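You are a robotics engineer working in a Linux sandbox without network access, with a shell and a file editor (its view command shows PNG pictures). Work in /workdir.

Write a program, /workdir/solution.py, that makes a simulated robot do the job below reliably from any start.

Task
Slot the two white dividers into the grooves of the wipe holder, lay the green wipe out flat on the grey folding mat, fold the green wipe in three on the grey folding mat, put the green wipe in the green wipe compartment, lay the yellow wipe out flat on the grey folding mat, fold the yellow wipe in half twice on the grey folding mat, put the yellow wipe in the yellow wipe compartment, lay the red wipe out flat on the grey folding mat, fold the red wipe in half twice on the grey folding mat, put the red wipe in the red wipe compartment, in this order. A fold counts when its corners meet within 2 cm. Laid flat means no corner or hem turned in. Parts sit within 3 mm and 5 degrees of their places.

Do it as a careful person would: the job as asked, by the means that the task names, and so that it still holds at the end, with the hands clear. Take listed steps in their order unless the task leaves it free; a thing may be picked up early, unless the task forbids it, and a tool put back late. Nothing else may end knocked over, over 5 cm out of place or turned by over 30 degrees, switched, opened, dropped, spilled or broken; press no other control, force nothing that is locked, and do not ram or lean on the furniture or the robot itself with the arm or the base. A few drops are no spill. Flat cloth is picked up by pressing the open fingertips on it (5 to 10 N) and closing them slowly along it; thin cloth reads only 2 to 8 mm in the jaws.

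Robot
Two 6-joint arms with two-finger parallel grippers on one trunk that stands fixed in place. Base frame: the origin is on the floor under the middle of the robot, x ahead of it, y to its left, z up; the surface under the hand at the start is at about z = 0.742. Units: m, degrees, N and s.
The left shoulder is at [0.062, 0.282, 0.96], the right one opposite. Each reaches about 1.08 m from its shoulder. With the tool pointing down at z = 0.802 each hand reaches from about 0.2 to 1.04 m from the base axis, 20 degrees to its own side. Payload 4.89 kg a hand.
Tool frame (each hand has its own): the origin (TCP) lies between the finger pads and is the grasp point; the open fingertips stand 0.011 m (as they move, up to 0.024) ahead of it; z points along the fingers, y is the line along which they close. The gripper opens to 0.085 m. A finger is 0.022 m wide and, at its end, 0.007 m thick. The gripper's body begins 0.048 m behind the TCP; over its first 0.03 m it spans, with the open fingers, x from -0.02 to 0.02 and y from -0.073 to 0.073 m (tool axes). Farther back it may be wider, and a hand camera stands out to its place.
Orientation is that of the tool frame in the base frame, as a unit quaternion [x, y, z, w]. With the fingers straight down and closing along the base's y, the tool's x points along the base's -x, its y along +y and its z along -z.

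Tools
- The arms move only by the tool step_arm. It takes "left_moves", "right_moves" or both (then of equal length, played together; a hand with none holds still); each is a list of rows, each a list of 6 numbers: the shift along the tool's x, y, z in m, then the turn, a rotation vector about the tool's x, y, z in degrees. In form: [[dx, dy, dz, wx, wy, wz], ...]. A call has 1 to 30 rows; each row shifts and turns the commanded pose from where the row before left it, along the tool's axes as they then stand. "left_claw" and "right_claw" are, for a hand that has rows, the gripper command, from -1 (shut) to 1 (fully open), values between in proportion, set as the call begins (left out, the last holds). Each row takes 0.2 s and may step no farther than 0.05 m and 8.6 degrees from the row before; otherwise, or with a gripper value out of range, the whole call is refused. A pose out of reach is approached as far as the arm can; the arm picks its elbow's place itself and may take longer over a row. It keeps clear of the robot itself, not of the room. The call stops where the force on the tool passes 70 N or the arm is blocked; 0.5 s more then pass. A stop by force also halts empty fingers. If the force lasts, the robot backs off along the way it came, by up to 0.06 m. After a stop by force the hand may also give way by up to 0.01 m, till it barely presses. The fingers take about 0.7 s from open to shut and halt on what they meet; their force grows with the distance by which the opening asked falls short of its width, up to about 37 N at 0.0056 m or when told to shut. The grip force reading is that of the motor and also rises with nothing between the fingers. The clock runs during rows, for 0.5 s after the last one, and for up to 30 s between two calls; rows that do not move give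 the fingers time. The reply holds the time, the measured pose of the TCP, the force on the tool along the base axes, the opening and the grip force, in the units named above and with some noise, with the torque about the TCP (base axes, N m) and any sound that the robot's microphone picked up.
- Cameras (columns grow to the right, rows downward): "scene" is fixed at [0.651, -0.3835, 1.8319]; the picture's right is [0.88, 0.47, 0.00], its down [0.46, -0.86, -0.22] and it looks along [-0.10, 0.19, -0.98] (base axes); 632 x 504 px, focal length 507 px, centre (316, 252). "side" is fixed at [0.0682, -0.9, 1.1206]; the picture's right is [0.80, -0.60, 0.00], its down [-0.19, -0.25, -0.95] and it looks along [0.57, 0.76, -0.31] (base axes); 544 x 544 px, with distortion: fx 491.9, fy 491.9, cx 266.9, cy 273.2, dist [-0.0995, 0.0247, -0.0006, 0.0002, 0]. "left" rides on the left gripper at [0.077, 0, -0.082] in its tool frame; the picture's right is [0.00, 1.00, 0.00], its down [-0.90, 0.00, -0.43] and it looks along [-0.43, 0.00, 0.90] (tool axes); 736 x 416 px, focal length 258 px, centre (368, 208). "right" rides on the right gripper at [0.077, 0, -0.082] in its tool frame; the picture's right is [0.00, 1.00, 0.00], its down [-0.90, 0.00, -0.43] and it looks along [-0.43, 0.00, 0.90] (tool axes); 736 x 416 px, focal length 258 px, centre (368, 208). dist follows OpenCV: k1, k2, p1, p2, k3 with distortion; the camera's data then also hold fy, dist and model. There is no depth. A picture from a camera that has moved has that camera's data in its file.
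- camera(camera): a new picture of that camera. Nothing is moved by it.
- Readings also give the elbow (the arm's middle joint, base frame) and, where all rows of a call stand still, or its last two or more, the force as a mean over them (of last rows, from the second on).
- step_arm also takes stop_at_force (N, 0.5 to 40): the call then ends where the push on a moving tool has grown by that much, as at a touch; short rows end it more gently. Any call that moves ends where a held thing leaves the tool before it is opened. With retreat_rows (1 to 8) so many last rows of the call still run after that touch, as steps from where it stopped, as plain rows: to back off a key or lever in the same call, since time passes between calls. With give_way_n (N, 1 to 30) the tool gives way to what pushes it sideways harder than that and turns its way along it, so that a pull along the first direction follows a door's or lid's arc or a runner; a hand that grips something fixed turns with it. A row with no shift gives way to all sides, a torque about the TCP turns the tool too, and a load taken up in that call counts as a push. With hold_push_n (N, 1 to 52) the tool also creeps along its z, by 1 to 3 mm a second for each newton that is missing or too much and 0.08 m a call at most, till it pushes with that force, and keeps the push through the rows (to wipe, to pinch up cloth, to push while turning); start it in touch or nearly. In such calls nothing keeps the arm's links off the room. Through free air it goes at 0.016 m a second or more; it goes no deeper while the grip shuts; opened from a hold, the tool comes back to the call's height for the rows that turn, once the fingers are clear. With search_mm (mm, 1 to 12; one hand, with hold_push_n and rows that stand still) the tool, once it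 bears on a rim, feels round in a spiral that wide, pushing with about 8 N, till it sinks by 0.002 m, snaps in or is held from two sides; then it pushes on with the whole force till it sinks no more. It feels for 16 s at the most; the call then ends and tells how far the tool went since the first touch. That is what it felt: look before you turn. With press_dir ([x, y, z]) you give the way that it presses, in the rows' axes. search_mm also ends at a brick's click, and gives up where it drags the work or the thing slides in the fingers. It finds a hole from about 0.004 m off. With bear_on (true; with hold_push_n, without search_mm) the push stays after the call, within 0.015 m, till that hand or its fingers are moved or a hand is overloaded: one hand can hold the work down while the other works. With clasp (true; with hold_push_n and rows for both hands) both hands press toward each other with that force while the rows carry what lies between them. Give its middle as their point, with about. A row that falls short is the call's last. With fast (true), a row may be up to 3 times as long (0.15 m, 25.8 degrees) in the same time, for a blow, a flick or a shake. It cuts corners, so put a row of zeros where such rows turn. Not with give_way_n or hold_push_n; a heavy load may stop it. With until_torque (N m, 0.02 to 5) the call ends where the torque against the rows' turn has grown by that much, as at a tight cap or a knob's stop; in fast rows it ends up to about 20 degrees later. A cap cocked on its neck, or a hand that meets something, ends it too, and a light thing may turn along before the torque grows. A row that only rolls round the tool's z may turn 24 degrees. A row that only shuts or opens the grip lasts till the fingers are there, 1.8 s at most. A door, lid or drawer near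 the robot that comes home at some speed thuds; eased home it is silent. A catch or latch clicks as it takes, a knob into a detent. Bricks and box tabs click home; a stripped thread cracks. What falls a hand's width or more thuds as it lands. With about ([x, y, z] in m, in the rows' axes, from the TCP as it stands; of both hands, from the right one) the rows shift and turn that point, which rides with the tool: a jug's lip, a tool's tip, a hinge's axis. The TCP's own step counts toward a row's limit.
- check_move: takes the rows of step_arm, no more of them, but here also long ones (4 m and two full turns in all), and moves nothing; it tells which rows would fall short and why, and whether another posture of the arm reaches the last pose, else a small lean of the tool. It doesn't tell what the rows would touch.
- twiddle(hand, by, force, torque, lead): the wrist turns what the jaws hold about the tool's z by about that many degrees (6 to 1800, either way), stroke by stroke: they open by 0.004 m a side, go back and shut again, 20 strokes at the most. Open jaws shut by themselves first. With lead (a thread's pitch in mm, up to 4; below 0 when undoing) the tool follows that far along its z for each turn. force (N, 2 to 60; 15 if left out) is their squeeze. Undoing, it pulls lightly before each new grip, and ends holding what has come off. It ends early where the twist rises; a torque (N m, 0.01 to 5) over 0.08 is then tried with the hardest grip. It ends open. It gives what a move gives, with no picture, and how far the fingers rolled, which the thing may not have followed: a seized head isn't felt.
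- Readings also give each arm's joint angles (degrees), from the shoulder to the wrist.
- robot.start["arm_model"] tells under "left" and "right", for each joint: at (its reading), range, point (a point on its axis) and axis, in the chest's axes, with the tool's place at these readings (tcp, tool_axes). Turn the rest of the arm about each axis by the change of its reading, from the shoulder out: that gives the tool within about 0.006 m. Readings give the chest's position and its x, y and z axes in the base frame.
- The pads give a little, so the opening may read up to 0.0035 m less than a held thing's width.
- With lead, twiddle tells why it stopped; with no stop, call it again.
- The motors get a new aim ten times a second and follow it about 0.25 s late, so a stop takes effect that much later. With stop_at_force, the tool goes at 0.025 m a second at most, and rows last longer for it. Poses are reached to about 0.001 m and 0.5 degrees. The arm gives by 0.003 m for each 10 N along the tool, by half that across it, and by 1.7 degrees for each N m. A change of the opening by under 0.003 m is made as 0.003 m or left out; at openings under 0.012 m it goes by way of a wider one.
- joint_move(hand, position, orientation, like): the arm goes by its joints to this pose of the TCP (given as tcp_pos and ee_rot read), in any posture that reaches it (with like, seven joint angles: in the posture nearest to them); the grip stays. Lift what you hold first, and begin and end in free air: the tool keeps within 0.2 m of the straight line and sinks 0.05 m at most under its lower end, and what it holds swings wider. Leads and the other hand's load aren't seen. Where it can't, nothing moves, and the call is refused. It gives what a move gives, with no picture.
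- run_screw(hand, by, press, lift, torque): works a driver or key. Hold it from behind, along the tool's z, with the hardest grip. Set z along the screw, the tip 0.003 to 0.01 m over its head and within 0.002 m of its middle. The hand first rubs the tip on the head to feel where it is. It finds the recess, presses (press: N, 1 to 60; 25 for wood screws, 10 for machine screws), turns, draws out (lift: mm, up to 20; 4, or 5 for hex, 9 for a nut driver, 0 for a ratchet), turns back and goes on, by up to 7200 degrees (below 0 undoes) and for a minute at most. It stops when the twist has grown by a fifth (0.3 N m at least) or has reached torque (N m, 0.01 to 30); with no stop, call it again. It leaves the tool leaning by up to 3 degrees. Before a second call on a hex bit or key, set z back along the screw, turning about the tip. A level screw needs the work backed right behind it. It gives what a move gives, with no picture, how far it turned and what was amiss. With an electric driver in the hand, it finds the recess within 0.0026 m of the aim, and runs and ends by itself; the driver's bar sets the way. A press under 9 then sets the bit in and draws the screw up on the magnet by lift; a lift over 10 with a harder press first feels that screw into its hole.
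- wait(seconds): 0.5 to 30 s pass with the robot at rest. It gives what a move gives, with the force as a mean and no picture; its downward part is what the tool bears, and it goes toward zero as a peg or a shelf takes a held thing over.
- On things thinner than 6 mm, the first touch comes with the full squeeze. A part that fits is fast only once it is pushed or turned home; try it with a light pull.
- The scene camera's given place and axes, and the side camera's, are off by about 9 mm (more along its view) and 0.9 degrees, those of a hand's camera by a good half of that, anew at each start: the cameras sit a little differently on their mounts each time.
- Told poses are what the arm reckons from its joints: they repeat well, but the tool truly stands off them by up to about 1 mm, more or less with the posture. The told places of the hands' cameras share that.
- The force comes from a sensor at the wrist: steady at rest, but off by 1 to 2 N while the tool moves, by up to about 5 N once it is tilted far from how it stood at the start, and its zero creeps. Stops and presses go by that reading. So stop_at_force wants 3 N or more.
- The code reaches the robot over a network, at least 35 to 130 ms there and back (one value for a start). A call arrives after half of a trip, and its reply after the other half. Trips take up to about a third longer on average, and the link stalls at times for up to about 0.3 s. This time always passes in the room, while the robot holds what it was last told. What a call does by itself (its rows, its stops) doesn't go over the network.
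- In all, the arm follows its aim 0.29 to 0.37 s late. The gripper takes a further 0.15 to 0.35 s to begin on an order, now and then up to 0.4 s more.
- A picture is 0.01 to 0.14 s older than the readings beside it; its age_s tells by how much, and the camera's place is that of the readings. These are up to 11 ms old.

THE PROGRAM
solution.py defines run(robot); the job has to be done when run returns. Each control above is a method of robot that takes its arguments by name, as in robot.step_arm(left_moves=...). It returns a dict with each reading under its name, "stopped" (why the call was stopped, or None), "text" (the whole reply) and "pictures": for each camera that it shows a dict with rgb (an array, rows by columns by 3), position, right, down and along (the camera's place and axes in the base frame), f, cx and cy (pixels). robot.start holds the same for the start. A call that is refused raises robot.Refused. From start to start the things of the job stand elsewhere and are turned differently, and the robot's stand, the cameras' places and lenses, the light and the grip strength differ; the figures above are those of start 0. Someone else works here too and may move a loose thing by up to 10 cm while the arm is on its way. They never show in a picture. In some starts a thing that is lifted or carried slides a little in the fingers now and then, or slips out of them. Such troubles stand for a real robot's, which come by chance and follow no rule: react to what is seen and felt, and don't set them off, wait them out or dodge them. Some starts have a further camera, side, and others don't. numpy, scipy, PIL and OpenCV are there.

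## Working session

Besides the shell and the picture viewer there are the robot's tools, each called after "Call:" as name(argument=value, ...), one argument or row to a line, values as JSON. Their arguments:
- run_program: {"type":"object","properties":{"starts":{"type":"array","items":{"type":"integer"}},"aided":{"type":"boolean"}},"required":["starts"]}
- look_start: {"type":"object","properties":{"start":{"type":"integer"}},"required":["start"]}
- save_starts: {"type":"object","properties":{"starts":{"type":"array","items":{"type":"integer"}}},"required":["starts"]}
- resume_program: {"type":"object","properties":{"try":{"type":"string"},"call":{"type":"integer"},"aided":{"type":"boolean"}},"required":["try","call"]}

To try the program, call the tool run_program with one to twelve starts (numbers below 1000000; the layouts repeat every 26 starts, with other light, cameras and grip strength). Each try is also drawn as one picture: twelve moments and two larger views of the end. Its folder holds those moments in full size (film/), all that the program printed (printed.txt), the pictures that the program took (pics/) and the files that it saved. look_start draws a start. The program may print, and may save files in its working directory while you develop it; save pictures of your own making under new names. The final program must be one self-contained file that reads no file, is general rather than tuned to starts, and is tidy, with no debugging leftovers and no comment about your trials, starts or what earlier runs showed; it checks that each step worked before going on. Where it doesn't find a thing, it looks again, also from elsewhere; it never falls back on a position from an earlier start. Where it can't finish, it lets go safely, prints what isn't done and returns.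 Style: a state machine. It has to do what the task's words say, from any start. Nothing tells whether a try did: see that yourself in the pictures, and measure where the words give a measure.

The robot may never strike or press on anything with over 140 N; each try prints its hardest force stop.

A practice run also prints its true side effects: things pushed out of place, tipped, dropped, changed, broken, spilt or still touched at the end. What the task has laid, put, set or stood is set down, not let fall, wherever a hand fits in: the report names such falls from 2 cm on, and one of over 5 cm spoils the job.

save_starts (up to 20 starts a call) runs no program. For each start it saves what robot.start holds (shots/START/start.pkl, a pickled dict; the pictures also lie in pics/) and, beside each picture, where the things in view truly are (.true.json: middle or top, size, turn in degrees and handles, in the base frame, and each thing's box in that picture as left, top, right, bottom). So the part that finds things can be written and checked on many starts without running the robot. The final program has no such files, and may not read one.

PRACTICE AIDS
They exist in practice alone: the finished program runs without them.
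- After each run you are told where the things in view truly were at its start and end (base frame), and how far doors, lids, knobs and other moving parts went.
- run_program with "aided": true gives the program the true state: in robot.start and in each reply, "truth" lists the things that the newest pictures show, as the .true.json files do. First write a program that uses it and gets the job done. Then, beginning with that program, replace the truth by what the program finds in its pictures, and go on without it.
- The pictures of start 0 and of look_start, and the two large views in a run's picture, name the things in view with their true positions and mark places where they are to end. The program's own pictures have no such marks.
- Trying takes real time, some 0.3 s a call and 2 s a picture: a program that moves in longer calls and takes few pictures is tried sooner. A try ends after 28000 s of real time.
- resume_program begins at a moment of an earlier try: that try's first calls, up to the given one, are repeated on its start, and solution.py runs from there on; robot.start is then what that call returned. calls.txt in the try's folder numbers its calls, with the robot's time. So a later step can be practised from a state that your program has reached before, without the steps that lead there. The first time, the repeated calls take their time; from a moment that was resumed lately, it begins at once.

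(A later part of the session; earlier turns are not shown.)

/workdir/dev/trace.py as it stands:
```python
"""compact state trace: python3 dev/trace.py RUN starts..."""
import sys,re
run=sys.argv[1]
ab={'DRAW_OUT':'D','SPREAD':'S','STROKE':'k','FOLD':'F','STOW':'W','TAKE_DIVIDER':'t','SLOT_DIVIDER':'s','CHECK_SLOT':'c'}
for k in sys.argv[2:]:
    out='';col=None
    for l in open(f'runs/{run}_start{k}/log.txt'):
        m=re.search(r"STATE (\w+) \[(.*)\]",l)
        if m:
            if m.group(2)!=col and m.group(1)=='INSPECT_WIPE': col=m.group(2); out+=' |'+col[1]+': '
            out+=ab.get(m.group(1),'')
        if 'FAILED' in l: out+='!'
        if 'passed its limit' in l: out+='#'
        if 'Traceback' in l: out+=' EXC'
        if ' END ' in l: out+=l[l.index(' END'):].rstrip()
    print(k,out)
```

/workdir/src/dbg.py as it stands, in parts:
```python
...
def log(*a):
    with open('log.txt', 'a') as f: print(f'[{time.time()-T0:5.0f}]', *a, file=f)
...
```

Call:
run_program(
  starts=[101,102,103,104,105,106,107,108,109,110,111,112],
  aided=true,
)

```text
start 101: the program ran to its end; ended at 80 s after 55 calls; force stops 0; side effects: none; picture: runs/070_start101/film.png
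truly, at the start (base frame, m): white divider middle [0.751, -0.465, 0.78], turned -90.0 degrees; white divider middle [0.795, -0.465, 0.78], turned -90.0 degrees; green wipe middle [0.848, 0.019, 0.757], its own corners [[0.874, 0.054, 0.741], [0.816, 0.109, 0.757], [0.859, -0.016, 0.741], [0.899, -0.078, 0.743]], 25% lying open; grey folding mat top [0.538, -0.105, 0.741], turned -90.0 degrees; green wipe compartment top [0.644, -0.473, 0.744], turned -90.0 degrees; yellow wipe middle [0.479, 0.278, 0.757], its own corners [[0.471, 0.247, 0.741], [0.559, 0.216, 0.751], [0.514, 0.382, 0.741], [0.384, 0.355, 0.741]], 33% lying open; yellow wipe compartment top [0.482, -0.387, 0.744], turned -90.0 degrees; red wipe middle [0.72, 0.24, 0.755], its own corners [[0.682, 0.263, 0.741], [0.62, 0.193, 0.756], [0.81, 0.2, 0.741], [0.819, 0.316, 0.742]], 33% lying open; red wipe compartment top [0.482, -0.559, 0.744], turned -90.0 degrees
truly, at the end (base frame, m): white divider middle [0.573, -0.387, 0.772], turned -90.0 degrees; white divider middle [0.573, -0.559, 0.772], turned -90.0 degrees; green wipe middle [0.848, 0.019, 0.757], its own corners [[0.874, 0.054, 0.741], [0.816, 0.109, 0.757], [0.859, -0.016, 0.741], [0.899, -0.078, 0.743]], 25% lying open; grey folding mat top [0.538, -0.105, 0.741], turned -90.0 degrees; green wipe compartment top [0.644, -0.473, 0.744], turned -90.0 degrees; yellow wipe middle [0.479, 0.278, 0.757], its own corners [[0.471, 0.247, 0.741], [0.559, 0.216, 0.751], [0.514, 0.382, 0.741], [0.384, 0.355, 0.741]], 33% lying open; yellow wipe compartment top [0.482, -0.387, 0.744], turned -90.0 degrees; red wipe middle [0.72, 0.24, 0.755], its own corners [[0.682, 0.263, 0.741], [0.62, 0.193, 0.756], [0.81, 0.2, 0.741], [0.819, 0.316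, 0.742]], 33% lying open; red wipe compartment top [0.482, -0.559, 0.744], turned -90.0 degrees
Done.

start 102: the program ran to its end; ended at 85 s after 55 calls; force stops 0; side effects: none; picture: runs/070_start102/film.png
truly, at the start (base frame, m): white divider middle [0.801, -0.465, 0.78], turned -90.0 degrees; white divider middle [0.845, -0.465, 0.78], turned -90.0 degrees; green wipe middle [0.909, 0.005, 0.755], its own corners [[0.916, 0.047, 0.741], [0.874, 0.11, 0.754], [0.9, -0.082, 0.745], [0.988, -0.036, 0.743]], 29% lying open; grey folding mat top [0.588, -0.105, 0.741], turned -90.0 degrees; green wipe compartment top [0.694, -0.473, 0.744], turned -90.0 degrees; yellow wipe middle [0.526, 0.265, 0.755], its own corners [[0.499, 0.228, 0.741], [0.56, 0.16, 0.755], [0.589, 0.354, 0.741], [0.443, 0.379, 0.743]], 38% lying open; yellow wipe compartment top [0.532, -0.387, 0.744], turned -90.0 degrees; red wipe middle [0.77, 0.241, 0.755], its own corners [[0.732, 0.263, 0.741], [0.67, 0.193, 0.756], [0.86, 0.201, 0.741], [0.869, 0.317, 0.742]], 33% lying open; red wipe compartment top [0.532, -0.559, 0.744], turned -90.0 degrees
truly, at the end (base frame, m): white divider middle [0.623, -0.387, 0.772], turned -90.0 degrees; white divider middle [0.623, -0.559, 0.772], turned -90.0 degrees; green wipe middle [0.909, 0.005, 0.755], its own corners [[0.916, 0.047, 0.741], [0.874, 0.11, 0.754], [0.9, -0.082, 0.745], [0.988, -0.036, 0.743]], 29% lying open; grey folding mat top [0.588, -0.105, 0.741], turned -90.0 degrees; green wipe compartment top [0.694, -0.473, 0.744], turned -90.0 degrees; yellow wipe middle [0.526, 0.265, 0.755], its own corners [[0.499, 0.228, 0.741], [0.56, 0.16, 0.755], [0.589, 0.354, 0.741], [0.443, 0.379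, 0.743]], 38% lying open; yellow wipe compartment top [0.532, -0.387, 0.744], turned -90.0 degrees; red wipe middle [0.77, 0.241, 0.755], its own corners [[0.732, 0.263, 0.741], [0.67, 0.193, 0.756], [0.86, 0.201, 0.741], [0.869, 0.317, 0.742]], 33% lying open; red wipe compartment top [0.532, -0.559, 0.744], turned -90.0 degrees
Done.

start 103: the program ran to its end; ended at 103 s after 71 calls; force stops 0; side effects: none; picture: runs/070_start103/film.png
truly, at the start (base frame, m): white divider middle [0.801, -0.415, 0.78], turned -90.0 degrees; white divider middle [0.845, -0.415, 0.78], turned -90.0 degrees; green wipe middle [0.884, -0.012, 0.754], its own corners [[0.921, 0.024, 0.741], [0.871, 0.094, 0.754], [0.845, -0.086, 0.741], [0.919, -0.132, 0.743]], 34% lying open; grey folding mat top [0.588, -0.055, 0.741], turned -90.0 degrees; green wipe compartment top [0.694, -0.423, 0.744], turned -90.0 degrees; yellow wipe middle [0.515, 0.273, 0.758], its own corners [[0.486, 0.245, 0.741], [0.527, 0.172, 0.756], [0.548, 0.354, 0.741], [0.473, 0.37, 0.742]], 26% lying open; yellow wipe compartment top [0.532, -0.337, 0.744], turned -90.0 degrees; red wipe middle [0.769, 0.358, 0.755], its own corners [[0.744, 0.371, 0.741], [0.663, 0.355, 0.746], [0.847, 0.315, 0.741], [0.867, 0.367, 0.741]], 34% lying open; red wipe compartment top [0.532, -0.509, 0.744], turned -90.0 degrees
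truly, at the end (base frame, m): white divider middle [0.624, -0.337, 0.772], turned -90.0 degrees; white divider middle [0.622, -0.51, 0.772], turned -90.0 degrees; green wipe middle [0.884, -0.012, 0.754], its own corners [[0.921, 0.024, 0.741], [0.871, 0.094, 0.754], [0.845, -0.086, 0.741], [0.919, -0.132, 0.743]], 34% lying open; grey folding mat top [0.588, -0.055, 0.741], turned -90.0 degrees; green wipe compartment top [0.694, -0.423, 0.744], turned -90.0 degrees; yellow wipe middle [0.515, 0.273, 0.758], its own corners [[0.486, 0.245, 0.741], [0.527, 0.172, 0.756], [0.548, 0.354, 0.741], [0.473, 0.37, 0.742]], 26% lying open; yellow wipe compartment top [0.532, -0.337, 0.744], turned -90.0 degrees; red wipe middle [0.769, 0.358, 0.755], its own corners [[0.744, 0.371, 0.741], [0.663, 0.355, 0.746], [0.847, 0.315, 0.741], [0.867, 0.367, 0.741]], 34% lying open; red wipe compartment top [0.532, -0.509, 0.744], turned -90.0 degrees
slot divider: the divider does not enter its grooves
Done.

start 104: the program ran to its end; ended at 100 s after 66 calls; force stops 0; side effects: none; picture: runs/070_start104/film.png
truly, at the start (base frame, m): white divider middle [0.751, -0.365, 0.78], turned -90.0 degrees; white divider middle [0.795, -0.365, 0.78], turned -90.0 degrees; green wipe middle [0.797, 0.071, 0.754], its own corners [[0.825, 0.111, 0.741], [0.758, 0.168, 0.753], [0.774, -0.025, 0.741], [0.88, 0.017, 0.743]], 29% lying open; grey folding mat top [0.538, -0.005, 0.741], turned -90.0 degrees; green wipe compartment top [0.644, -0.373, 0.744], turned -90.0 degrees; yellow wipe middle [0.503, 0.321, 0.756], its own corners [[0.481, 0.269, 0.741], [0.549, 0.222, 0.754], [0.501, 0.393, 0.744], [0.45, 0.409, 0.741]], 35% lying open; yellow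 wipe compartment top [0.482, -0.287, 0.744], turned -90.0 degrees; red wipe middle [0.726, 0.407, 0.757], its own corners [[0.687, 0.435, 0.741], [0.633, 0.367, 0.76], [0.809, 0.396, 0.741], [0.765, 0.482, 0.743]], 26% lying open; red wipe compartment top [0.482, -0.459, 0.744], turned -90.0 degrees
truly, at the end (base frame, m): white divider middle [0.573, -0.287, 0.772], turned -90.0 degrees; white divider middle [0.573, -0.458, 0.772], turned -90.0 degrees; green wipe middle [0.797, 0.071, 0.754], its own corners [[0.825, 0.111, 0.741], [0.758, 0.168, 0.753], [0.774, -0.025, 0.741], [0.88, 0.017, 0.743]], 29% lying open; grey folding mat top [0.538, -0.005, 0.741], turned -90.0 degrees; green wipe compartment top [0.644, -0.373, 0.744], turned -90.0 degrees; yellow wipe middle [0.503, 0.321, 0.756], its own corners [[0.481, 0.269, 0.741], [0.549, 0.222, 0.754], [0.501, 0.393, 0.744], [0.45, 0.409, 0.741]], 35% lying open; yellow wipe compartment top [0.482, -0.287, 0.744], turned -90.0 degrees; red wipe middle [0.726, 0.407, 0.757], its own corners [[0.687, 0.435, 0.741], [0.633, 0.367, 0.76], [0.809, 0.396, 0.741], [0.765, 0.482, 0.743]], 26% lying open; red wipe compartment top [0.482, -0.459, 0.744], turned -90.0 degrees
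take divider: the divider slipped from the fingers
Done.

start 105: the program ran to its end; ended at 78 s after 55 calls; force stops 0; side effects: none; picture: runs/070_start105/film.png
truly, at the start (base frame, m): white divider middle [0.751, -0.365, 0.78], turned -90.0 degrees; white divider middle [0.795, -0.365, 0.78], turned -90.0 degrees; green wipe middle [0.838, 0.109, 0.756], its own corners [[0.867, 0.136, 0.741], [0.816, 0.205, 0.761], [0.777, 0.029, 0.741], [0.871, 0.015, 0.743]], 26% lying open; grey folding mat top [0.538, -0.005, 0.741], turned -90.0 degrees; green wipe compartment top [0.644, -0.373, 0.744], turned -90.0 degrees; yellow wipe middle [0.483, 0.298, 0.756], its own corners [[0.459, 0.273, 0.741], [0.521, 0.205, 0.758], [0.55, 0.387, 0.741], [0.451, 0.408, 0.742]], 30% lying open; yellow wipe compartment top [0.482, -0.287, 0.744], turned -90.0 degrees; red wipe middle [0.72, 0.34, 0.755], its own corners [[0.682, 0.363, 0.741], [0.62, 0.293, 0.756], [0.81, 0.3, 0.741], [0.819, 0.416, 0.742]], 33% lying open; red wipe compartment top [0.482, -0.459, 0.744], turned -90.0 degrees
truly, at the end (base frame, m): white divider middle [0.573, -0.286, 0.772], turned -90.0 degrees; white divider middle [0.573, -0.458, 0.772], turned -90.0 degrees; green wipe middle [0.838, 0.109, 0.756], its own corners [[0.867, 0.136, 0.741], [0.816, 0.205, 0.761], [0.777, 0.029, 0.741], [0.871, 0.015, 0.743]], 26% lying open; grey folding mat top [0.538, -0.005, 0.741], turned -90.0 degrees; green wipe compartment top [0.644, -0.373, 0.744], turned -90.0 degrees; yellow wipe middle [0.483, 0.298, 0.756], its own corners [[0.459, 0.273, 0.741], [0.521, 0.205, 0.758], [0.55, 0.387, 0.741], [0.451, 0.408, 0.742]], 30% lying open; yellow wipe compartment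 top [0.482, -0.287, 0.744], turned -90.0 degrees; red wipe middle [0.72, 0.34, 0.755], its own corners [[0.682, 0.363, 0.741], [0.62, 0.293, 0.756], [0.81, 0.3, 0.741], [0.819, 0.416, 0.742]], 33% lying open; red wipe compartment top [0.482, -0.459, 0.744], turned -90.0 degrees
Done.

start 106: the program ran to its end; ended at 92 s after 65 calls; force stops 0; side effects: none; picture: runs/070_start106/film.png
truly, at the start (base frame, m): white divider middle [0.751, -0.465, 0.78], turned -90.0 degrees; white divider middle [0.795, -0.465, 0.78], turned -90.0 degrees; green wipe middle [0.819, -0.05, 0.757], its own corners [[0.842, -0.022, 0.741], [0.789, 0.05, 0.756], [0.741, -0.131, 0.741], [0.886, -0.163, 0.742]], 36% lying open; grey folding mat top [0.538, -0.105, 0.741], turned -90.0 degrees; green wipe compartment top [0.644, -0.473, 0.744], turned -90.0 degrees; yellow wipe middle [0.497, 0.294, 0.757], its own corners [[0.483, 0.26, 0.741], [0.556, 0.209, 0.759], [0.536, 0.397, 0.741], [0.422, 0.389, 0.744]], 30% lying open; yellow wipe compartment top [0.482, -0.387, 0.744], turned -90.0 degrees; red wipe middle [0.749, 0.25, 0.756], its own corners [[0.721, 0.272, 0.741], [0.647, 0.233, 0.752], [0.825, 0.172, 0.741], [0.873, 0.306, 0.744]], 35% lying open; red wipe compartment top [0.482, -0.559, 0.744], turned -90.0 degrees
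truly, at the end (base frame, m): white divider middle [0.573, -0.388, 0.772], turned -90.0 degrees; white divider middle [0.574, -0.559, 0.772], turned -90.0 degrees; green wipe middle [0.819, -0.05, 0.757], its own corners [[0.842, -0.022, 0.741], [0.789, 0.05, 0.756], [0.741, -0.131, 0.741], [0.886, -0.163, 0.742]], 36% lying open; grey folding mat top [0.538, -0.105, 0.741], turned -90.0 degrees; green wipe compartment top [0.644, -0.473, 0.744], turned -90.0 degrees; yellow wipe middle [0.497, 0.294, 0.757], its own corners [[0.483, 0.26, 0.741], [0.556, 0.209, 0.759], [0.536, 0.397, 0.741], [0.422, 0.389, 0.744]], 30% lying open; yellow wipe compartment top [0.482, -0.387, 0.744], turned -90.0 degrees; red wipe middle [0.749, 0.25, 0.756], its own corners [[0.721, 0.272, 0.741], [0.647, 0.233, 0.752], [0.825, 0.172, 0.741], [0.873, 0.306, 0.744]], 35% lying open; red wipe compartment top [0.482, -0.559, 0.744], turned -90.0 degrees
take divider: no standing divider was found
Done.

start 107: the program ran to its end; ended at 85 s after 55 calls; force stops 0; side effects: none; picture: runs/070_start107/film.png
truly, at the start (base frame, m): white divider middle [0.851, -0.365, 0.78], turned -90.0 degrees; white divider middle [0.895, -0.365, 0.78], turned -90.0 degrees; green wipe middle [0.965, 0.05, 0.755], its own corners [[0.987, 0.089, 0.741], [0.927, 0.144, 0.749], [0.958, -0.04, 0.741], [1.034, -0.049, 0.743]], 30% lying open; grey folding mat top [0.638, -0.005, 0.741], turned -90.0 degrees; green wipe compartment top [0.744, -0.373, 0.744], turned -90.0 degrees; yellow wipe middle [0.571, 0.346, 0.757], its own corners [[0.56, 0.314, 0.741], [0.637, 0.269, 0.752], [0.577, 0.431, 0.741], [0.498, 0.413, 0.741]], 34% lying open; yellow wipe compartment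 top [0.582, -0.287, 0.744], turned -90.0 degrees; red wipe middle [0.848, 0.359, 0.757], its own corners [[0.817, 0.393, 0.741], [0.754, 0.327, 0.765], [0.924, 0.272, 0.741], [0.937, 0.363, 0.741]], 29% lying open; red wipe compartment top [0.582, -0.459, 0.744], turned -90.0 degrees
truly, at the end (base frame, m): white divider middle [0.673, -0.286, 0.772], turned -90.0 degrees; white divider middle [0.673, -0.458, 0.772], turned -90.0 degrees; green wipe middle [0.965, 0.05, 0.755], its own corners [[0.987, 0.089, 0.741], [0.927, 0.144, 0.749], [0.958, -0.04, 0.741], [1.034, -0.049, 0.743]], 30% lying open; grey folding mat top [0.638, -0.005, 0.741], turned -90.0 degrees; green wipe compartment top [0.744, -0.373, 0.744], turned -90.0 degrees; yellow wipe middle [0.571, 0.346, 0.757], its own corners [[0.56, 0.314, 0.741], [0.637, 0.269, 0.752], [0.577, 0.431, 0.741], [0.498, 0.413, 0.741]], 34% lying open; yellow wipe compartment top [0.582, -0.287, 0.744], turned -90.0 degrees; red wipe middle [0.848, 0.359, 0.757], its own corners [[0.817, 0.393, 0.741], [0.754, 0.327, 0.765], [0.924, 0.272, 0.741], [0.937, 0.363, 0.741]], 29% lying open; red wipe compartment top [0.582, -0.459, 0.744], turned -90.0 degrees
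Done.

start 108: the program ran to its end; ended at 82 s after 55 calls; force stops 0; side effects: none; picture: runs/070_start108/film.png
truly, at the start (base frame, m): white divider middle [0.851, -0.365, 0.78], turned -90.0 degrees; white divider middle [0.895, -0.365, 0.78], turned -90.0 degrees; green wipe middle [0.926, 0.122, 0.756], its own corners [[0.944, 0.152, 0.741], [0.904, 0.22, 0.745], [0.907, 0.028, 0.741], [1.003, 0.082, 0.743]], 28% lying open; grey folding mat top [0.638, -0.005, 0.741], turned -90.0 degrees; green wipe compartment top [0.744, -0.373, 0.744], turned -90.0 degrees; yellow wipe middle [0.618, 0.359, 0.757], its own corners [[0.591, 0.321, 0.741], [0.641, 0.243, 0.759], [0.625, 0.437, 0.741], [0.573, 0.446, 0.741]], 35% lying open; yellow wipe compartment top [0.582, -0.287, 0.744], turned -90.0 degrees; red wipe middle [0.82, 0.34, 0.755], its own corners [[0.782, 0.363, 0.741], [0.72, 0.293, 0.756], [0.91, 0.3, 0.741], [0.919, 0.416, 0.742]], 33% lying open; red wipe compartment top [0.582, -0.459, 0.744], turned -90.0 degrees
truly, at the end (base frame, m): white divider middle [0.673, -0.287, 0.772], turned -90.0 degrees; white divider middle [0.673, -0.459, 0.772], turned -90.0 degrees; green wipe middle [0.926, 0.122, 0.756], its own corners [[0.944, 0.152, 0.741], [0.904, 0.22, 0.745], [0.907, 0.028, 0.741], [1.003, 0.082, 0.743]], 28% lying open; grey folding mat top [0.638, -0.005, 0.741], turned -90.0 degrees; green wipe compartment top [0.744, -0.373, 0.744], turned -90.0 degrees; yellow wipe middle [0.618, 0.359, 0.757], its own corners [[0.591, 0.321, 0.741], [0.641, 0.243, 0.759], [0.625, 0.437, 0.741], [0.573, 0.446, 0.741]], 35% lying open; yellow wipe compartment top [0.582, -0.287, 0.744], turned -90.0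 degrees; red wipe middle [0.82, 0.34, 0.755], its own corners [[0.782, 0.363, 0.741], [0.72, 0.293, 0.756], [0.91, 0.3, 0.741], [0.919, 0.416, 0.742]], 33% lying open; red wipe compartment top [0.582, -0.459, 0.744], turned -90.0 degrees
Done.

start 109: the program ran to its end; ended at 82 s after 55 calls; force stops 0; side effects: none; picture: runs/070_start109/film.png
truly, at the start (base frame, m): white divider middle [0.801, -0.365, 0.78], turned -90.0 degrees; white divider middle [0.845, -0.365, 0.78], turned -90.0 degrees; green wipe middle [0.883, 0.09, 0.757], its own corners [[0.896, 0.126, 0.741], [0.83, 0.182, 0.761], [0.881, -0.026, 0.75], [0.893, 0.008, 0.741]], 28% lying open; grey folding mat top [0.588, -0.005, 0.741], turned -90.0 degrees; green wipe compartment top [0.694, -0.373, 0.744], turned -90.0 degrees; yellow wipe middle [0.545, 0.321, 0.755], its own corners [[0.543, 0.292, 0.741], [0.601, 0.228, 0.755], [0.515, 0.383, 0.743], [0.524, 0.403, 0.741]], 26% lying open; yellow wipe compartment top [0.532, -0.287, 0.744], turned -90.0 degrees; red wipe middle [0.814, 0.385, 0.754], its own corners [[0.773, 0.41, 0.741], [0.715, 0.346, 0.751], [0.909, 0.335, 0.741], [0.929, 0.454, 0.743]], 33% lying open; red wipe compartment top [0.532, -0.459, 0.744], turned -90.0 degrees
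truly, at the end (base frame, m): white divider middle [0.623, -0.286, 0.772], turned -90.0 degrees; white divider middle [0.623, -0.459, 0.772], turned -90.0 degrees; green wipe middle [0.883, 0.09, 0.757], its own corners [[0.896, 0.126, 0.741], [0.83, 0.182, 0.761], [0.881, -0.026, 0.75], [0.893, 0.008, 0.741]], 28% lying open; grey folding mat top [0.588, -0.005, 0.741], turned -90.0 degrees; green wipe compartment top [0.694, -0.373, 0.744], turned -90.0 degrees; yellow wipe middle [0.545, 0.321, 0.755], its own corners [[0.543, 0.292, 0.741], [0.601, 0.228, 0.755], [0.515, 0.383, 0.743], [0.524, 0.403, 0.741]], 26% lying open; yellow wipe compartment top [0.532, -0.287, 0.744], turned -90.0 degrees; red wipe middle [0.814, 0.385, 0.754], its own corners [[0.773, 0.41, 0.741], [0.715, 0.346, 0.751], [0.909, 0.335, 0.741], [0.929, 0.454, 0.743]], 33% lying open; red wipe compartment top [0.532, -0.459, 0.744], turned -90.0 degrees
Done.

start 110: the program ran to its end; ended at 84 s after 55 calls; force stops 0; side effects: none; picture: runs/070_start110/film.png
truly, at the start (base frame, m): white divider middle [0.751, -0.465, 0.78], turned -90.0 degrees; white divider middle [0.795, -0.465, 0.78], turned -90.0 degrees; green wipe middle [0.838, 0.014, 0.756], its own corners [[0.86, 0.069, 0.741], [0.805, 0.122, 0.761], [0.812, -0.073, 0.741], [0.88, -0.089, 0.741]], 32% lying open; grey folding mat top [0.538, -0.105, 0.741], turned -90.0 degrees; green wipe compartment top [0.644, -0.473, 0.744], turned -90.0 degrees; yellow wipe middle [0.466, 0.312, 0.755], its own corners [[0.467, 0.275, 0.741], [0.517, 0.207, 0.755], [0.465, 0.385, 0.741], [0.363, 0.395, 0.741]], 39% lying open; yellow wipe compartment top [0.482, -0.387, 0.744], turned -90.0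 degrees; red wipe middle [0.72, 0.24, 0.755], its own corners [[0.682, 0.263, 0.741], [0.62, 0.193, 0.756], [0.81, 0.2, 0.741], [0.819, 0.316, 0.742]], 33% lying open; red wipe compartment top [0.482, -0.559, 0.744], turned -90.0 degrees
truly, at the end (base frame, m): white divider middle [0.573, -0.387, 0.772], turned -90.0 degrees; white divider middle [0.573, -0.559, 0.772], turned -90.0 degrees; green wipe middle [0.838, 0.014, 0.756], its own corners [[0.86, 0.069, 0.741], [0.805, 0.122, 0.761], [0.812, -0.073, 0.741], [0.88, -0.089, 0.741]], 32% lying open; grey folding mat top [0.538, -0.105, 0.741], turned -90.0 degrees; green wipe compartment top [0.644, -0.473, 0.744], turned -90.0 degrees; yellow wipe middle [0.466, 0.312, 0.755], its own corners [[0.467, 0.275, 0.741], [0.517, 0.207, 0.755], [0.465, 0.385, 0.741], [0.363, 0.395, 0.741]], 39% lying open; yellow wipe compartment top [0.482, -0.387, 0.744], turned -90.0 degrees; red wipe middle [0.72, 0.24, 0.755], its own corners [[0.682, 0.263, 0.741], [0.62, 0.193, 0.756], [0.81, 0.2, 0.741], [0.819, 0.316, 0.742]], 33% lying open; red wipe compartment top [0.482, -0.559, 0.744], turned -90.0 degrees
Done.

start 111: the program ran to its end; ended at 78 s after 55 calls; force stops 0; side effects: none; picture: runs/070_start111/film.png
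truly, at the start (base frame, m): white divider middle [0.851, -0.415, 0.78], turned -90.0 degrees; white divider middle [0.895, -0.415, 0.78], turned -90.0 degrees; green wipe middle [0.907, 0.023, 0.755], its own corners [[0.93, 0.065, 0.741], [0.858, 0.117, 0.767], [0.851, -0.068, 0.741], [0.956, -0.08, 0.743]], 30% lying open; grey folding mat top [0.638, -0.055, 0.741], turned -90.0 degrees; green wipe compartment top [0.744, -0.423, 0.744], turned -90.0 degrees; yellow wipe middle [0.571, 0.302, 0.757], its own corners [[0.551, 0.259, 0.741], [0.622, 0.212, 0.751], [0.58, 0.39, 0.742], [0.523, 0.387, 0.741]], 32% lying open; yellow wipe compartment top [0.582, -0.337, 0.744], turned -90.0 degrees; red wipe middle [0.816, 0.343, 0.756], its own corners [[0.774, 0.365, 0.741], [0.72, 0.298, 0.755], [0.907, 0.298, 0.741], [0.914, 0.45, 0.743]], 37% lying open; red wipe compartment top [0.582, -0.509, 0.744], turned -90.0 degrees
truly, at the end (base frame, m): white divider middle [0.673, -0.336, 0.772], turned -90.0 degrees; white divider middle [0.673, -0.509, 0.772], turned -90.0 degrees; green wipe middle [0.907, 0.023, 0.755], its own corners [[0.93, 0.065, 0.741], [0.858, 0.117, 0.767], [0.851, -0.068, 0.741], [0.956, -0.08, 0.743]], 30% lying open; grey folding mat top [0.638, -0.055, 0.741], turned -90.0 degrees; green wipe compartment top [0.744, -0.423, 0.744], turned -90.0 degrees; yellow wipe middle [0.571, 0.302, 0.757], its own corners [[0.551, 0.259, 0.741], [0.622, 0.212, 0.751], [0.58, 0.39, 0.742], [0.523, 0.387, 0.741]], 32% lying open; yellow wipe compartment top [0.582, -0.337, 0.744], turned -90.0 degrees; red wipe middle [0.816, 0.343, 0.756], its own corners [[0.774, 0.365, 0.741], [0.72, 0.298, 0.755], [0.907, 0.298, 0.741], [0.914, 0.45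, 0.743]], 37% lying open; red wipe compartment top [0.582, -0.509, 0.744], turned -90.0 degrees
Done.

start 112: the program ran to its end; ended at 80 s after 55 calls; force stops 0; side effects: none; picture: runs/070_start112/film.png
truly, at the start (base frame, m): white divider middle [0.701, -0.315, 0.78], turned -90.0 degrees; white divider middle [0.745, -0.315, 0.78], turned -90.0 degrees; green wipe middle [0.755, 0.122, 0.756], its own corners [[0.782, 0.16, 0.741], [0.712, 0.221, 0.763], [0.699, 0.025, 0.741], [0.831, 0.019, 0.745]], 33% lying open; grey folding mat top [0.488, 0.045, 0.741], turned -90.0 degrees; green wipe compartment top [0.594, -0.323, 0.744], turned -90.0 degrees; yellow wipe middle [0.431, 0.362, 0.756], its own corners [[0.416, 0.325, 0.741], [0.477, 0.258, 0.759], [0.478, 0.458, 0.741], [0.368, 0.451, 0.741]], 34% lying open; yellow wipe compartment top [0.432, -0.237, 0.744], turned -90.0 degrees; red wipe middle [0.689, 0.459, 0.755], its own corners [[0.654, 0.463, 0.741], [0.623, 0.381, 0.756], [0.783, 0.444, 0.741], [0.747, 0.572, 0.742]], 36% lying open; red wipe compartment top [0.432, -0.409, 0.744], turned -90.0 degrees
truly, at the end (base frame, m): white divider middle [0.523, -0.236, 0.772], turned -90.0 degrees; white divider middle [0.523, -0.409, 0.772], turned -90.0 degrees; green wipe middle [0.755, 0.122, 0.756], its own corners [[0.782, 0.16, 0.741], [0.712, 0.221, 0.763], [0.699, 0.025, 0.741], [0.831, 0.019, 0.745]], 33% lying open; grey folding mat top [0.488, 0.045, 0.741], turned -90.0 degrees; green wipe compartment top [0.594, -0.323, 0.744], turned -90.0 degrees; yellow wipe middle [0.431, 0.362, 0.756], its own corners [[0.416, 0.325, 0.741], [0.477, 0.258, 0.759], [0.478, 0.458, 0.741], [0.368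, 0.451, 0.741]], 34% lying open; yellow wipe compartment top [0.432, -0.237, 0.744], turned -90.0 degrees; red wipe middle [0.689, 0.459, 0.755], its own corners [[0.654, 0.463, 0.741], [0.623, 0.381, 0.756], [0.783, 0.444, 0.741], [0.747, 0.572, 0.742]], 36% lying open; red wipe compartment top [0.432, -0.409, 0.744], turned -90.0 degrees
Done.
```

```bash
cd /workdir; R=$(ls -d runs/* | tail -1 | cut -d/ -f2 | cut -d_ -f1); python3 dev/trace.py $R 101 102 103 104 105 106 107 108 109 110 111 112
```

```text
101 tsctsc END [] 80
102 tsctsc END [] 85
103 tscts!ctsc END [] 103
104 tsct!ctsc END [] 100
105 tsctsc END [] 78
106 tsctsct!c END [] 92
107 tsctsc END [] 85
108 tsctsc END [] 82
109 tsctsc END [] 82
110 tsctsc END [] 84
111 tsctsc END [] 78
112 tsctsc END [] 80
```

```bash
cd /workdir; f() { sed -E 's/\[ *[0-9]+\] +//; s/stopped in row/STOP/; s/\([0-9.]+s, real [0-9.]+\) //' | cut -c1-$1; }; echo 103; grep -n -B9 -A3 FAILED runs/070_start103/log.txt | f 190; echo 104;  grep -n -B6 -A2 FAILED runs/070_start104/log.txt | f 330; echo 106; grep -n "seated\|trace_div\|HEIGHTS" runs/070_start106/log.txt | f 140; grep -h "^.\{8\}DIV " runs/070_start*/log.txt | grep -v ", 0), (.*, 0)\]" | f 200
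```

```text
103
47-t=41.2 r [0.8444, -0.4161, 0.8044] e1 F[-0.4, 0.0, 0.4] o0.0259 {'stop_at_force': 8}  
48-t=42.5 r [0.8445, -0.4161, 0.8043] e1 F[0.2, -0.1, 0.5] o0.004   
49-t=44.0 r [0.8448, -0.4163, 0.8565] e1 F[0.0, -0.5, -0.7] o0.004   
50-DIV 0.004 [([0.623, -0.337, 0.772], -90.0, 0), ([0.845, -0.415, 0.832], -90.0, 0)]
51-STATE SLOT_DIVIDER [] 44
52-t=46.7 r [0.6245, -0.3376, 0.8494] e2 F[6.5, 0.4, 0.3] o0.004   
53-DIV 0.004 [([0.622, -0.337, 0.772], -90.0, 2), ([0.625, -0.336, 0.825], -90.0, 1)]
54-t=48.4 r [0.6244, -0.3379, 0.8324] e40 F[5.8, -0.5, -0.2] o0.004 {'stop_at_force': 8} STOP 1 (right hand): the force on the tool changed by as much as was asked; the commanded pose now l 
55-DIV 0.004 [([0.623, -0.337, 0.772], -90.0, 2), ([0.625, -0.337, 0.808], -90.0, 2)]
56:FAILED the divider does not enter its grooves
57-t=51.1 r [0.8433, -0.4155, 0.8691] e5 F[-0.1, 0.3, 0.3] o0.004   
58-t=54.2 r [0.8447, -0.4164, 0.8217] e22 F[0.3, -0.1, -0.2] o0.004 {'stop_at_force': 15} STOP 2 (right hand): the force on the tool changed by as much as was asked; the commanded pose now l
59-t=55.6 r [0.8448, -0.4164, 0.8216] e0 F[0.2, -0.4, 0.3] o0.0259   
104
52-trace_divider Frame(origin=array([ 0.7941, -0.3642]), turn=np.float64(89.77290786354908)) [ True  True] 0.16398904224404023
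53-t=51.8 r [0.7942, -0.3643, 0.8482] e1 F[-0.2, -0.6, 0.1] o0.0265 {'fast': True}  
54-t=54.4 r [0.7944, -0.3643, 0.8034] e1 F[0.3, -0.1, -0.1] o0.0265 {'stop_at_force': 8}  
55-t=56.0 r [0.7944, -0.3643, 0.8034] e1 F[-0.1, -0.4, 0.3] o0.004   
56-t=57.5 r [0.7944, -0.3646, 0.8546] e1 F[0.1, -0.2, -0.7] o0.0  STOP 4 (right hand): the held thing left the tool; the commanded pose is now the measured one 
57-DIV 0.0 [([0.573, -0.287, 0.772], -90.0, 0), ([0.795, -0.364, 0.78], -90.0, 0)]
58:FAILED the divider slipped from the fingers
59-t=59.5 r [0.7943, -0.3645, 0.8546] e0 F[0.1, -0.1, -0.4] o0.0259   
60-STATE CHECK_SLOT [] 60
106
20:trace_divider Frame(origin=array([ 0.7513, -0.4655]), turn=np.float64(89.85503216446953)) [ True  True] 0.16426226560969548
37:trace_divider Frame(origin=array([ 0.574 , -0.3878]), turn=np.float64(89.9500826966867)) [ True  True] 0.1644997142922157
38:seated [-0.0001 -0.0007] [{'name': 'white divider', 'centre': [0.574, -0.388, 0.772], 'size': [0.164, 0.004, 0.056], 'yaw': -90.0, 'tilt'
45:HEIGHTS [0.7995 0.7996]
52:trace_divider Frame(origin=array([ 0.7953, -0.4655]), turn=np.float64(89.99509338962034)) [ True  True] 0.1645423878769426
69:trace_divider Frame(origin=array([ 0.5742, -0.5598]), turn=np.float64(90.0111727862087)) [ True False] 0.16800625491621812
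70:seated None [{'name': 'white divider', 'centre': [0.573, -0.388, 0.772], 'size': [0.164, 0.004, 0.056], 'yaw': -90.0, 'tilt': 0, 'foot_to
88:trace_divider Frame(origin=array([ 0.5742, -0.5598]), turn=np.float64(90.08728438308604)) [ True  True] 0.16845950620339706
89:seated [-0.0017 -0.0008] [{'name': 'white divider', 'centre': [0.573, -0.388, 0.772], 'size': [0.164, 0.004, 0.056], 'yaw': -90.0, 'tilt'
96:HEIGHTS [0.7995 0.7994]
DIV 0.004 [([0.622, -0.337, 0.772], -90.0, 2), ([0.625, -0.336, 0.825], -90.0, 1)]
DIV 0.004 [([0.623, -0.337, 0.772], -90.0, 2), ([0.625, -0.337, 0.808], -90.0, 2)]
```

```bash
cd /workdir; cat > tmp/q3.py <<'E'
import glob,re
for f in sorted(glob.glob('runs/0*/log.txt')):
    L=open(f).read().split('\n'); n=0; tp=None; st=None
    for i,l in enumerate(L):
        m=re.search(r'STATE (\w+)',l)
        if m: st=m.group(1)
        if 'PINCH [' in l: n+=1; tp=l[l.index('PINCH')+6:]; ip=i
        if 'left the tool' in l:
            z=re.findall(r'[lr] \[[^\]]*, ([0-9.]+)\] e(\d+) F\[[^\]]*\] o([0-9.]+)',l)
            print(f[5:-8],st,'pinch#',n,(tp or '').replace("'",'').replace(' ',''),'call+',i-ip if tp else '',z,re.search(r'row \d+ \(\w+',l).group(0), re.search(r'\(([0-9.]+)s',l).group(1))
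E
python3 tmp/q3.py | cut -c1-200
```

```text
007_start1 None pinch# 0  call+  [('0.8412', '24', '0.0021'), ('0.8404', '25', '0.0')] row 3 (right 1.2
007_start1 None pinch# 0  call+  [('0.8478', '17', '0.0015'), ('0.8475', '18', '0.0')] row 3 (right 1.1
007_start8 None pinch# 0  call+  [('0.8476', '17', '0.0029'), ('0.8485', '16', '0.0')] row 3 (right 1.1
007_start8 None pinch# 0  call+  [('0.8408', '24', '0.0036'), ('0.8414', '24', '0.0')] row 3 (right 1.1
008_start9 None pinch# 0  call+  [('0.7878', '2', '0.0')] row 2 (left 1.1
020_start14 SPREAD pinch# 6 [(l,1,0,0.0051),(r,1,0,0.0043)] call+ 1 [('0.891', '323', '0.0'), ('0.8909', '340', '0.0019')] row 6 (left 2.0
020_start14 STOW pinch# 10 [(l,1,1,0.0073),(r,1,1,0.0032)] call+ 20 [('0.768', '4', '0.0149'), ('0.7679', '3', '0.0127')] row 2 (left 1.4
020_start14 STOW pinch# 11 [(l,3,1,0.0073),(r,3,1,0.0032)] call+ 20 [('0.7677', '2', '0.0124'), ('0.7676', '2', '0.0105')] row 1 (left 0.7
020_start14 DRAW_OUT pinch# 15 [(l,3,1,0.0059),(r,3,1,0.0043)] call+ 26 [('0.7678', '3', '0.0259')] row 1 (left 1.8
020_start14 STOW pinch# 34 [(l,2,0,0.0059)] call+ 21 [('0.7675', '2', '0.0124')] row 1 (right 0.8
020_start22 SPREAD pinch# 4 [(l,1,18,0.0023),(r,1,18,0.0036)] call+ 1 [('0.834', '388', '0.0023'), ('0.8329', '453', '0.0')] row 4 (right 1.4
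020_start3 FOLD pinch# 4 [(l,1,0,0.0028),(r,1,0,0.0025)] call+ 20 [('0.7663', '2', '0.0132'), ('0.7668', '3', '0.0132')] row 1 (right 2.6
020_start9 SPREAD pinch# 1 [(l,2,6,0.0064)] call+ 19 [('0.7688', '3', '0.0124'), ('0.769', '3', '0.0108')] row 1 (right 1.4
025_start3 SPREAD pinch# 3 [(l,1,0,0.0031),(r,1,0,0.0084)] call+ 1 [('0.9318', '270', '0.0025'), ('0.9349', '284', '0.0')] row 7 (right 2.4
025_start3 SPREAD pinch# 3 [(l,1,0,0.0031),(r,1,0,0.0084)] call+ 6 [('1.0456', '305', '0.0')] row 5 (left 1.8
025_start3 SPREAD pinch# 4 [(l,1,9,0.0025),(r,1,9,0.0059)] call+ 1 [('0.848', '375', '0.0025'), ('0.8484', '364', '0.0')] row 4 (right 1.5
025_start3 SPREAD pinch# 4 [(l,1,9,0.0025),(r,1,9,0.0059)] call+ 6 [('1.0996', '261', '0.0')] row 9 (left 2.4
025_start3 SPREAD pinch# 5 [(l,1,4,0.0036),(r,1,4,0.0025)] call+ 1 [('0.8986', '349', '0.0031'), ('0.9005', '306', '0.0')] row 6 (right 1.9
025_start3 SPREAD pinch# 5 [(l,1,4,0.0036),(r,1,4,0.0025)] call+ 6 [('1.1049', '240', '0.0')] row 8 (left 2.2
025_start3 DRAW_OUT pinch# 6 [(l,0,0,0.0031)] call+ 1 [('1.1011', '238', '0.0')] row 11 (left 2.8
025_start3 SPREAD pinch# 7 [(l,1,25,0.0028),(r,1,25,0.0048)] call+ 1 [('0.9696', '194', '0.0'), ('0.9702', '231', '0.0')] row 8 (right 2.3
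025_start3 SPREAD pinch# 8 [(l,1,23,0.0073),(r,1,23,0.0045)] call+ 1 [('0.9632', '192', '0.0'), ('0.9637', '206', '0.0')] row 8 (right 2.5
025_start3 SPREAD pinch# 9 [(l,1,0,0.0064),(r,1,0,0.0081)] call+ 1 [('0.9133', '217', '0.0028'), ('0.9152', '285', '0.0')] row 8 (right 2.1
025_start3 SPREAD pinch# 9 [(l,1,0,0.0064),(r,1,0,0.0081)] call+ 6 [('1.0675', '222', '0.0')] row 6 (left 1.7
025_start3 SPREAD pinch# 10 [(l,1,4,0.0059),(r,1,4,0.0059)] call+ 1 [('0.9736', '162', '0.0025'), ('0.9786', '226', '0.0')] row 10 (right 2.8
025_start3 SPREAD pinch# 10 [(l,1,4,0.0059),(r,1,4,0.0059)] call+ 6 [('1.112', '136', '0.0')] row 7 (left 1.9
025_start3 DRAW_OUT pinch# 11 [(l,0,0,0.0036)] call+ 5 [('1.1313', '57', '0.0')] row 8 (left 2.3
025_start3 SPREAD pinch# 12 [(l,1,0,0.0039),(r,1,0,0.0039)] call+ 1 [('0.9326', '326', '0.0025'), ('0.9325', '224', '0.0')] row 7 (right 2.2
025_start3 SPREAD pinch# 12 [(l,1,0,0.0039),(r,1,0,0.0039)] call+ 6 [('1.1108', '188', '0.0')] row 10 (left 2.6
025_start3 SPREAD pinch# 13 [(l,1,0,0.0028),(r,1,0,0.0025)] call+ 1 [('0.9638', '253', '0.0028'), ('0.9638', '206', '0.0')] row 9 (right 2.7
025_start3 SPREAD pinch# 13 [(l,1,0,0.0028),(r,1,0,0.0025)] call+ 6 [('1.1004', '218', '0.0')] row 7 (left 1.8
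025_start3 SPREAD pinch# 14 [(l,1,8,0.0025),(r,1,8,0.0028)] call+ 1 [('0.9001', '264', '0.0025'), ('0.9011', '320', '0.0')] row 6 (right 1.7
025_start3 SPREAD pinch# 14 [(l,1,8,0.0025),(r,1,8,0.0028)] call+ 6 [('1.1205', '120', '0.0')] row 9 (left 2.5
027_start3 None pinch# 0  call+  [('0.7941', '1', '0.0')] row 4 (left 1.4
030_start0 None pinch# 1 [0.0008,0.0021] call+ 2 [('0.8046', '154', '0.0008'), ('0.804', '156', '0.0021')] row 4 (left 1.2
031_start0 None pinch# 1 [0.0029,0.0023] call+ 20 [('0.7673', '3', '0.0029')] row 1 (left 1.2
044_start22 None pinch# 0  call+  [('0.7682', '3', '0.0164')] row 2 (right 2.2
066_start20 DRAW_OUT pinch# 1 [(l,2,15,0.0053)] call+ 1 [('0.8767', '480', '0.0')] row 5 (left 1.3
066_start23 SPREAD pinch# 1 [(l,2,0,0.0025)] call+ 19 [('0.7679', '4', '0.0131'), ('0.7686', '3', '0.0112')] row 1 (left 1.6
066_start24 SPREAD pinch# 9 [(l,1,26,0.0008),(r,1,26,0.006)] call+ 4 [('0.8315', '412', '0.0'), ('0.8308', '408', '0.0024')] row 4 (left 1.3
070_start104 TAKE_DIVIDER pinch# 0  call+  [('0.8546', '1', '0.0')] row 4 (right 1.5
```

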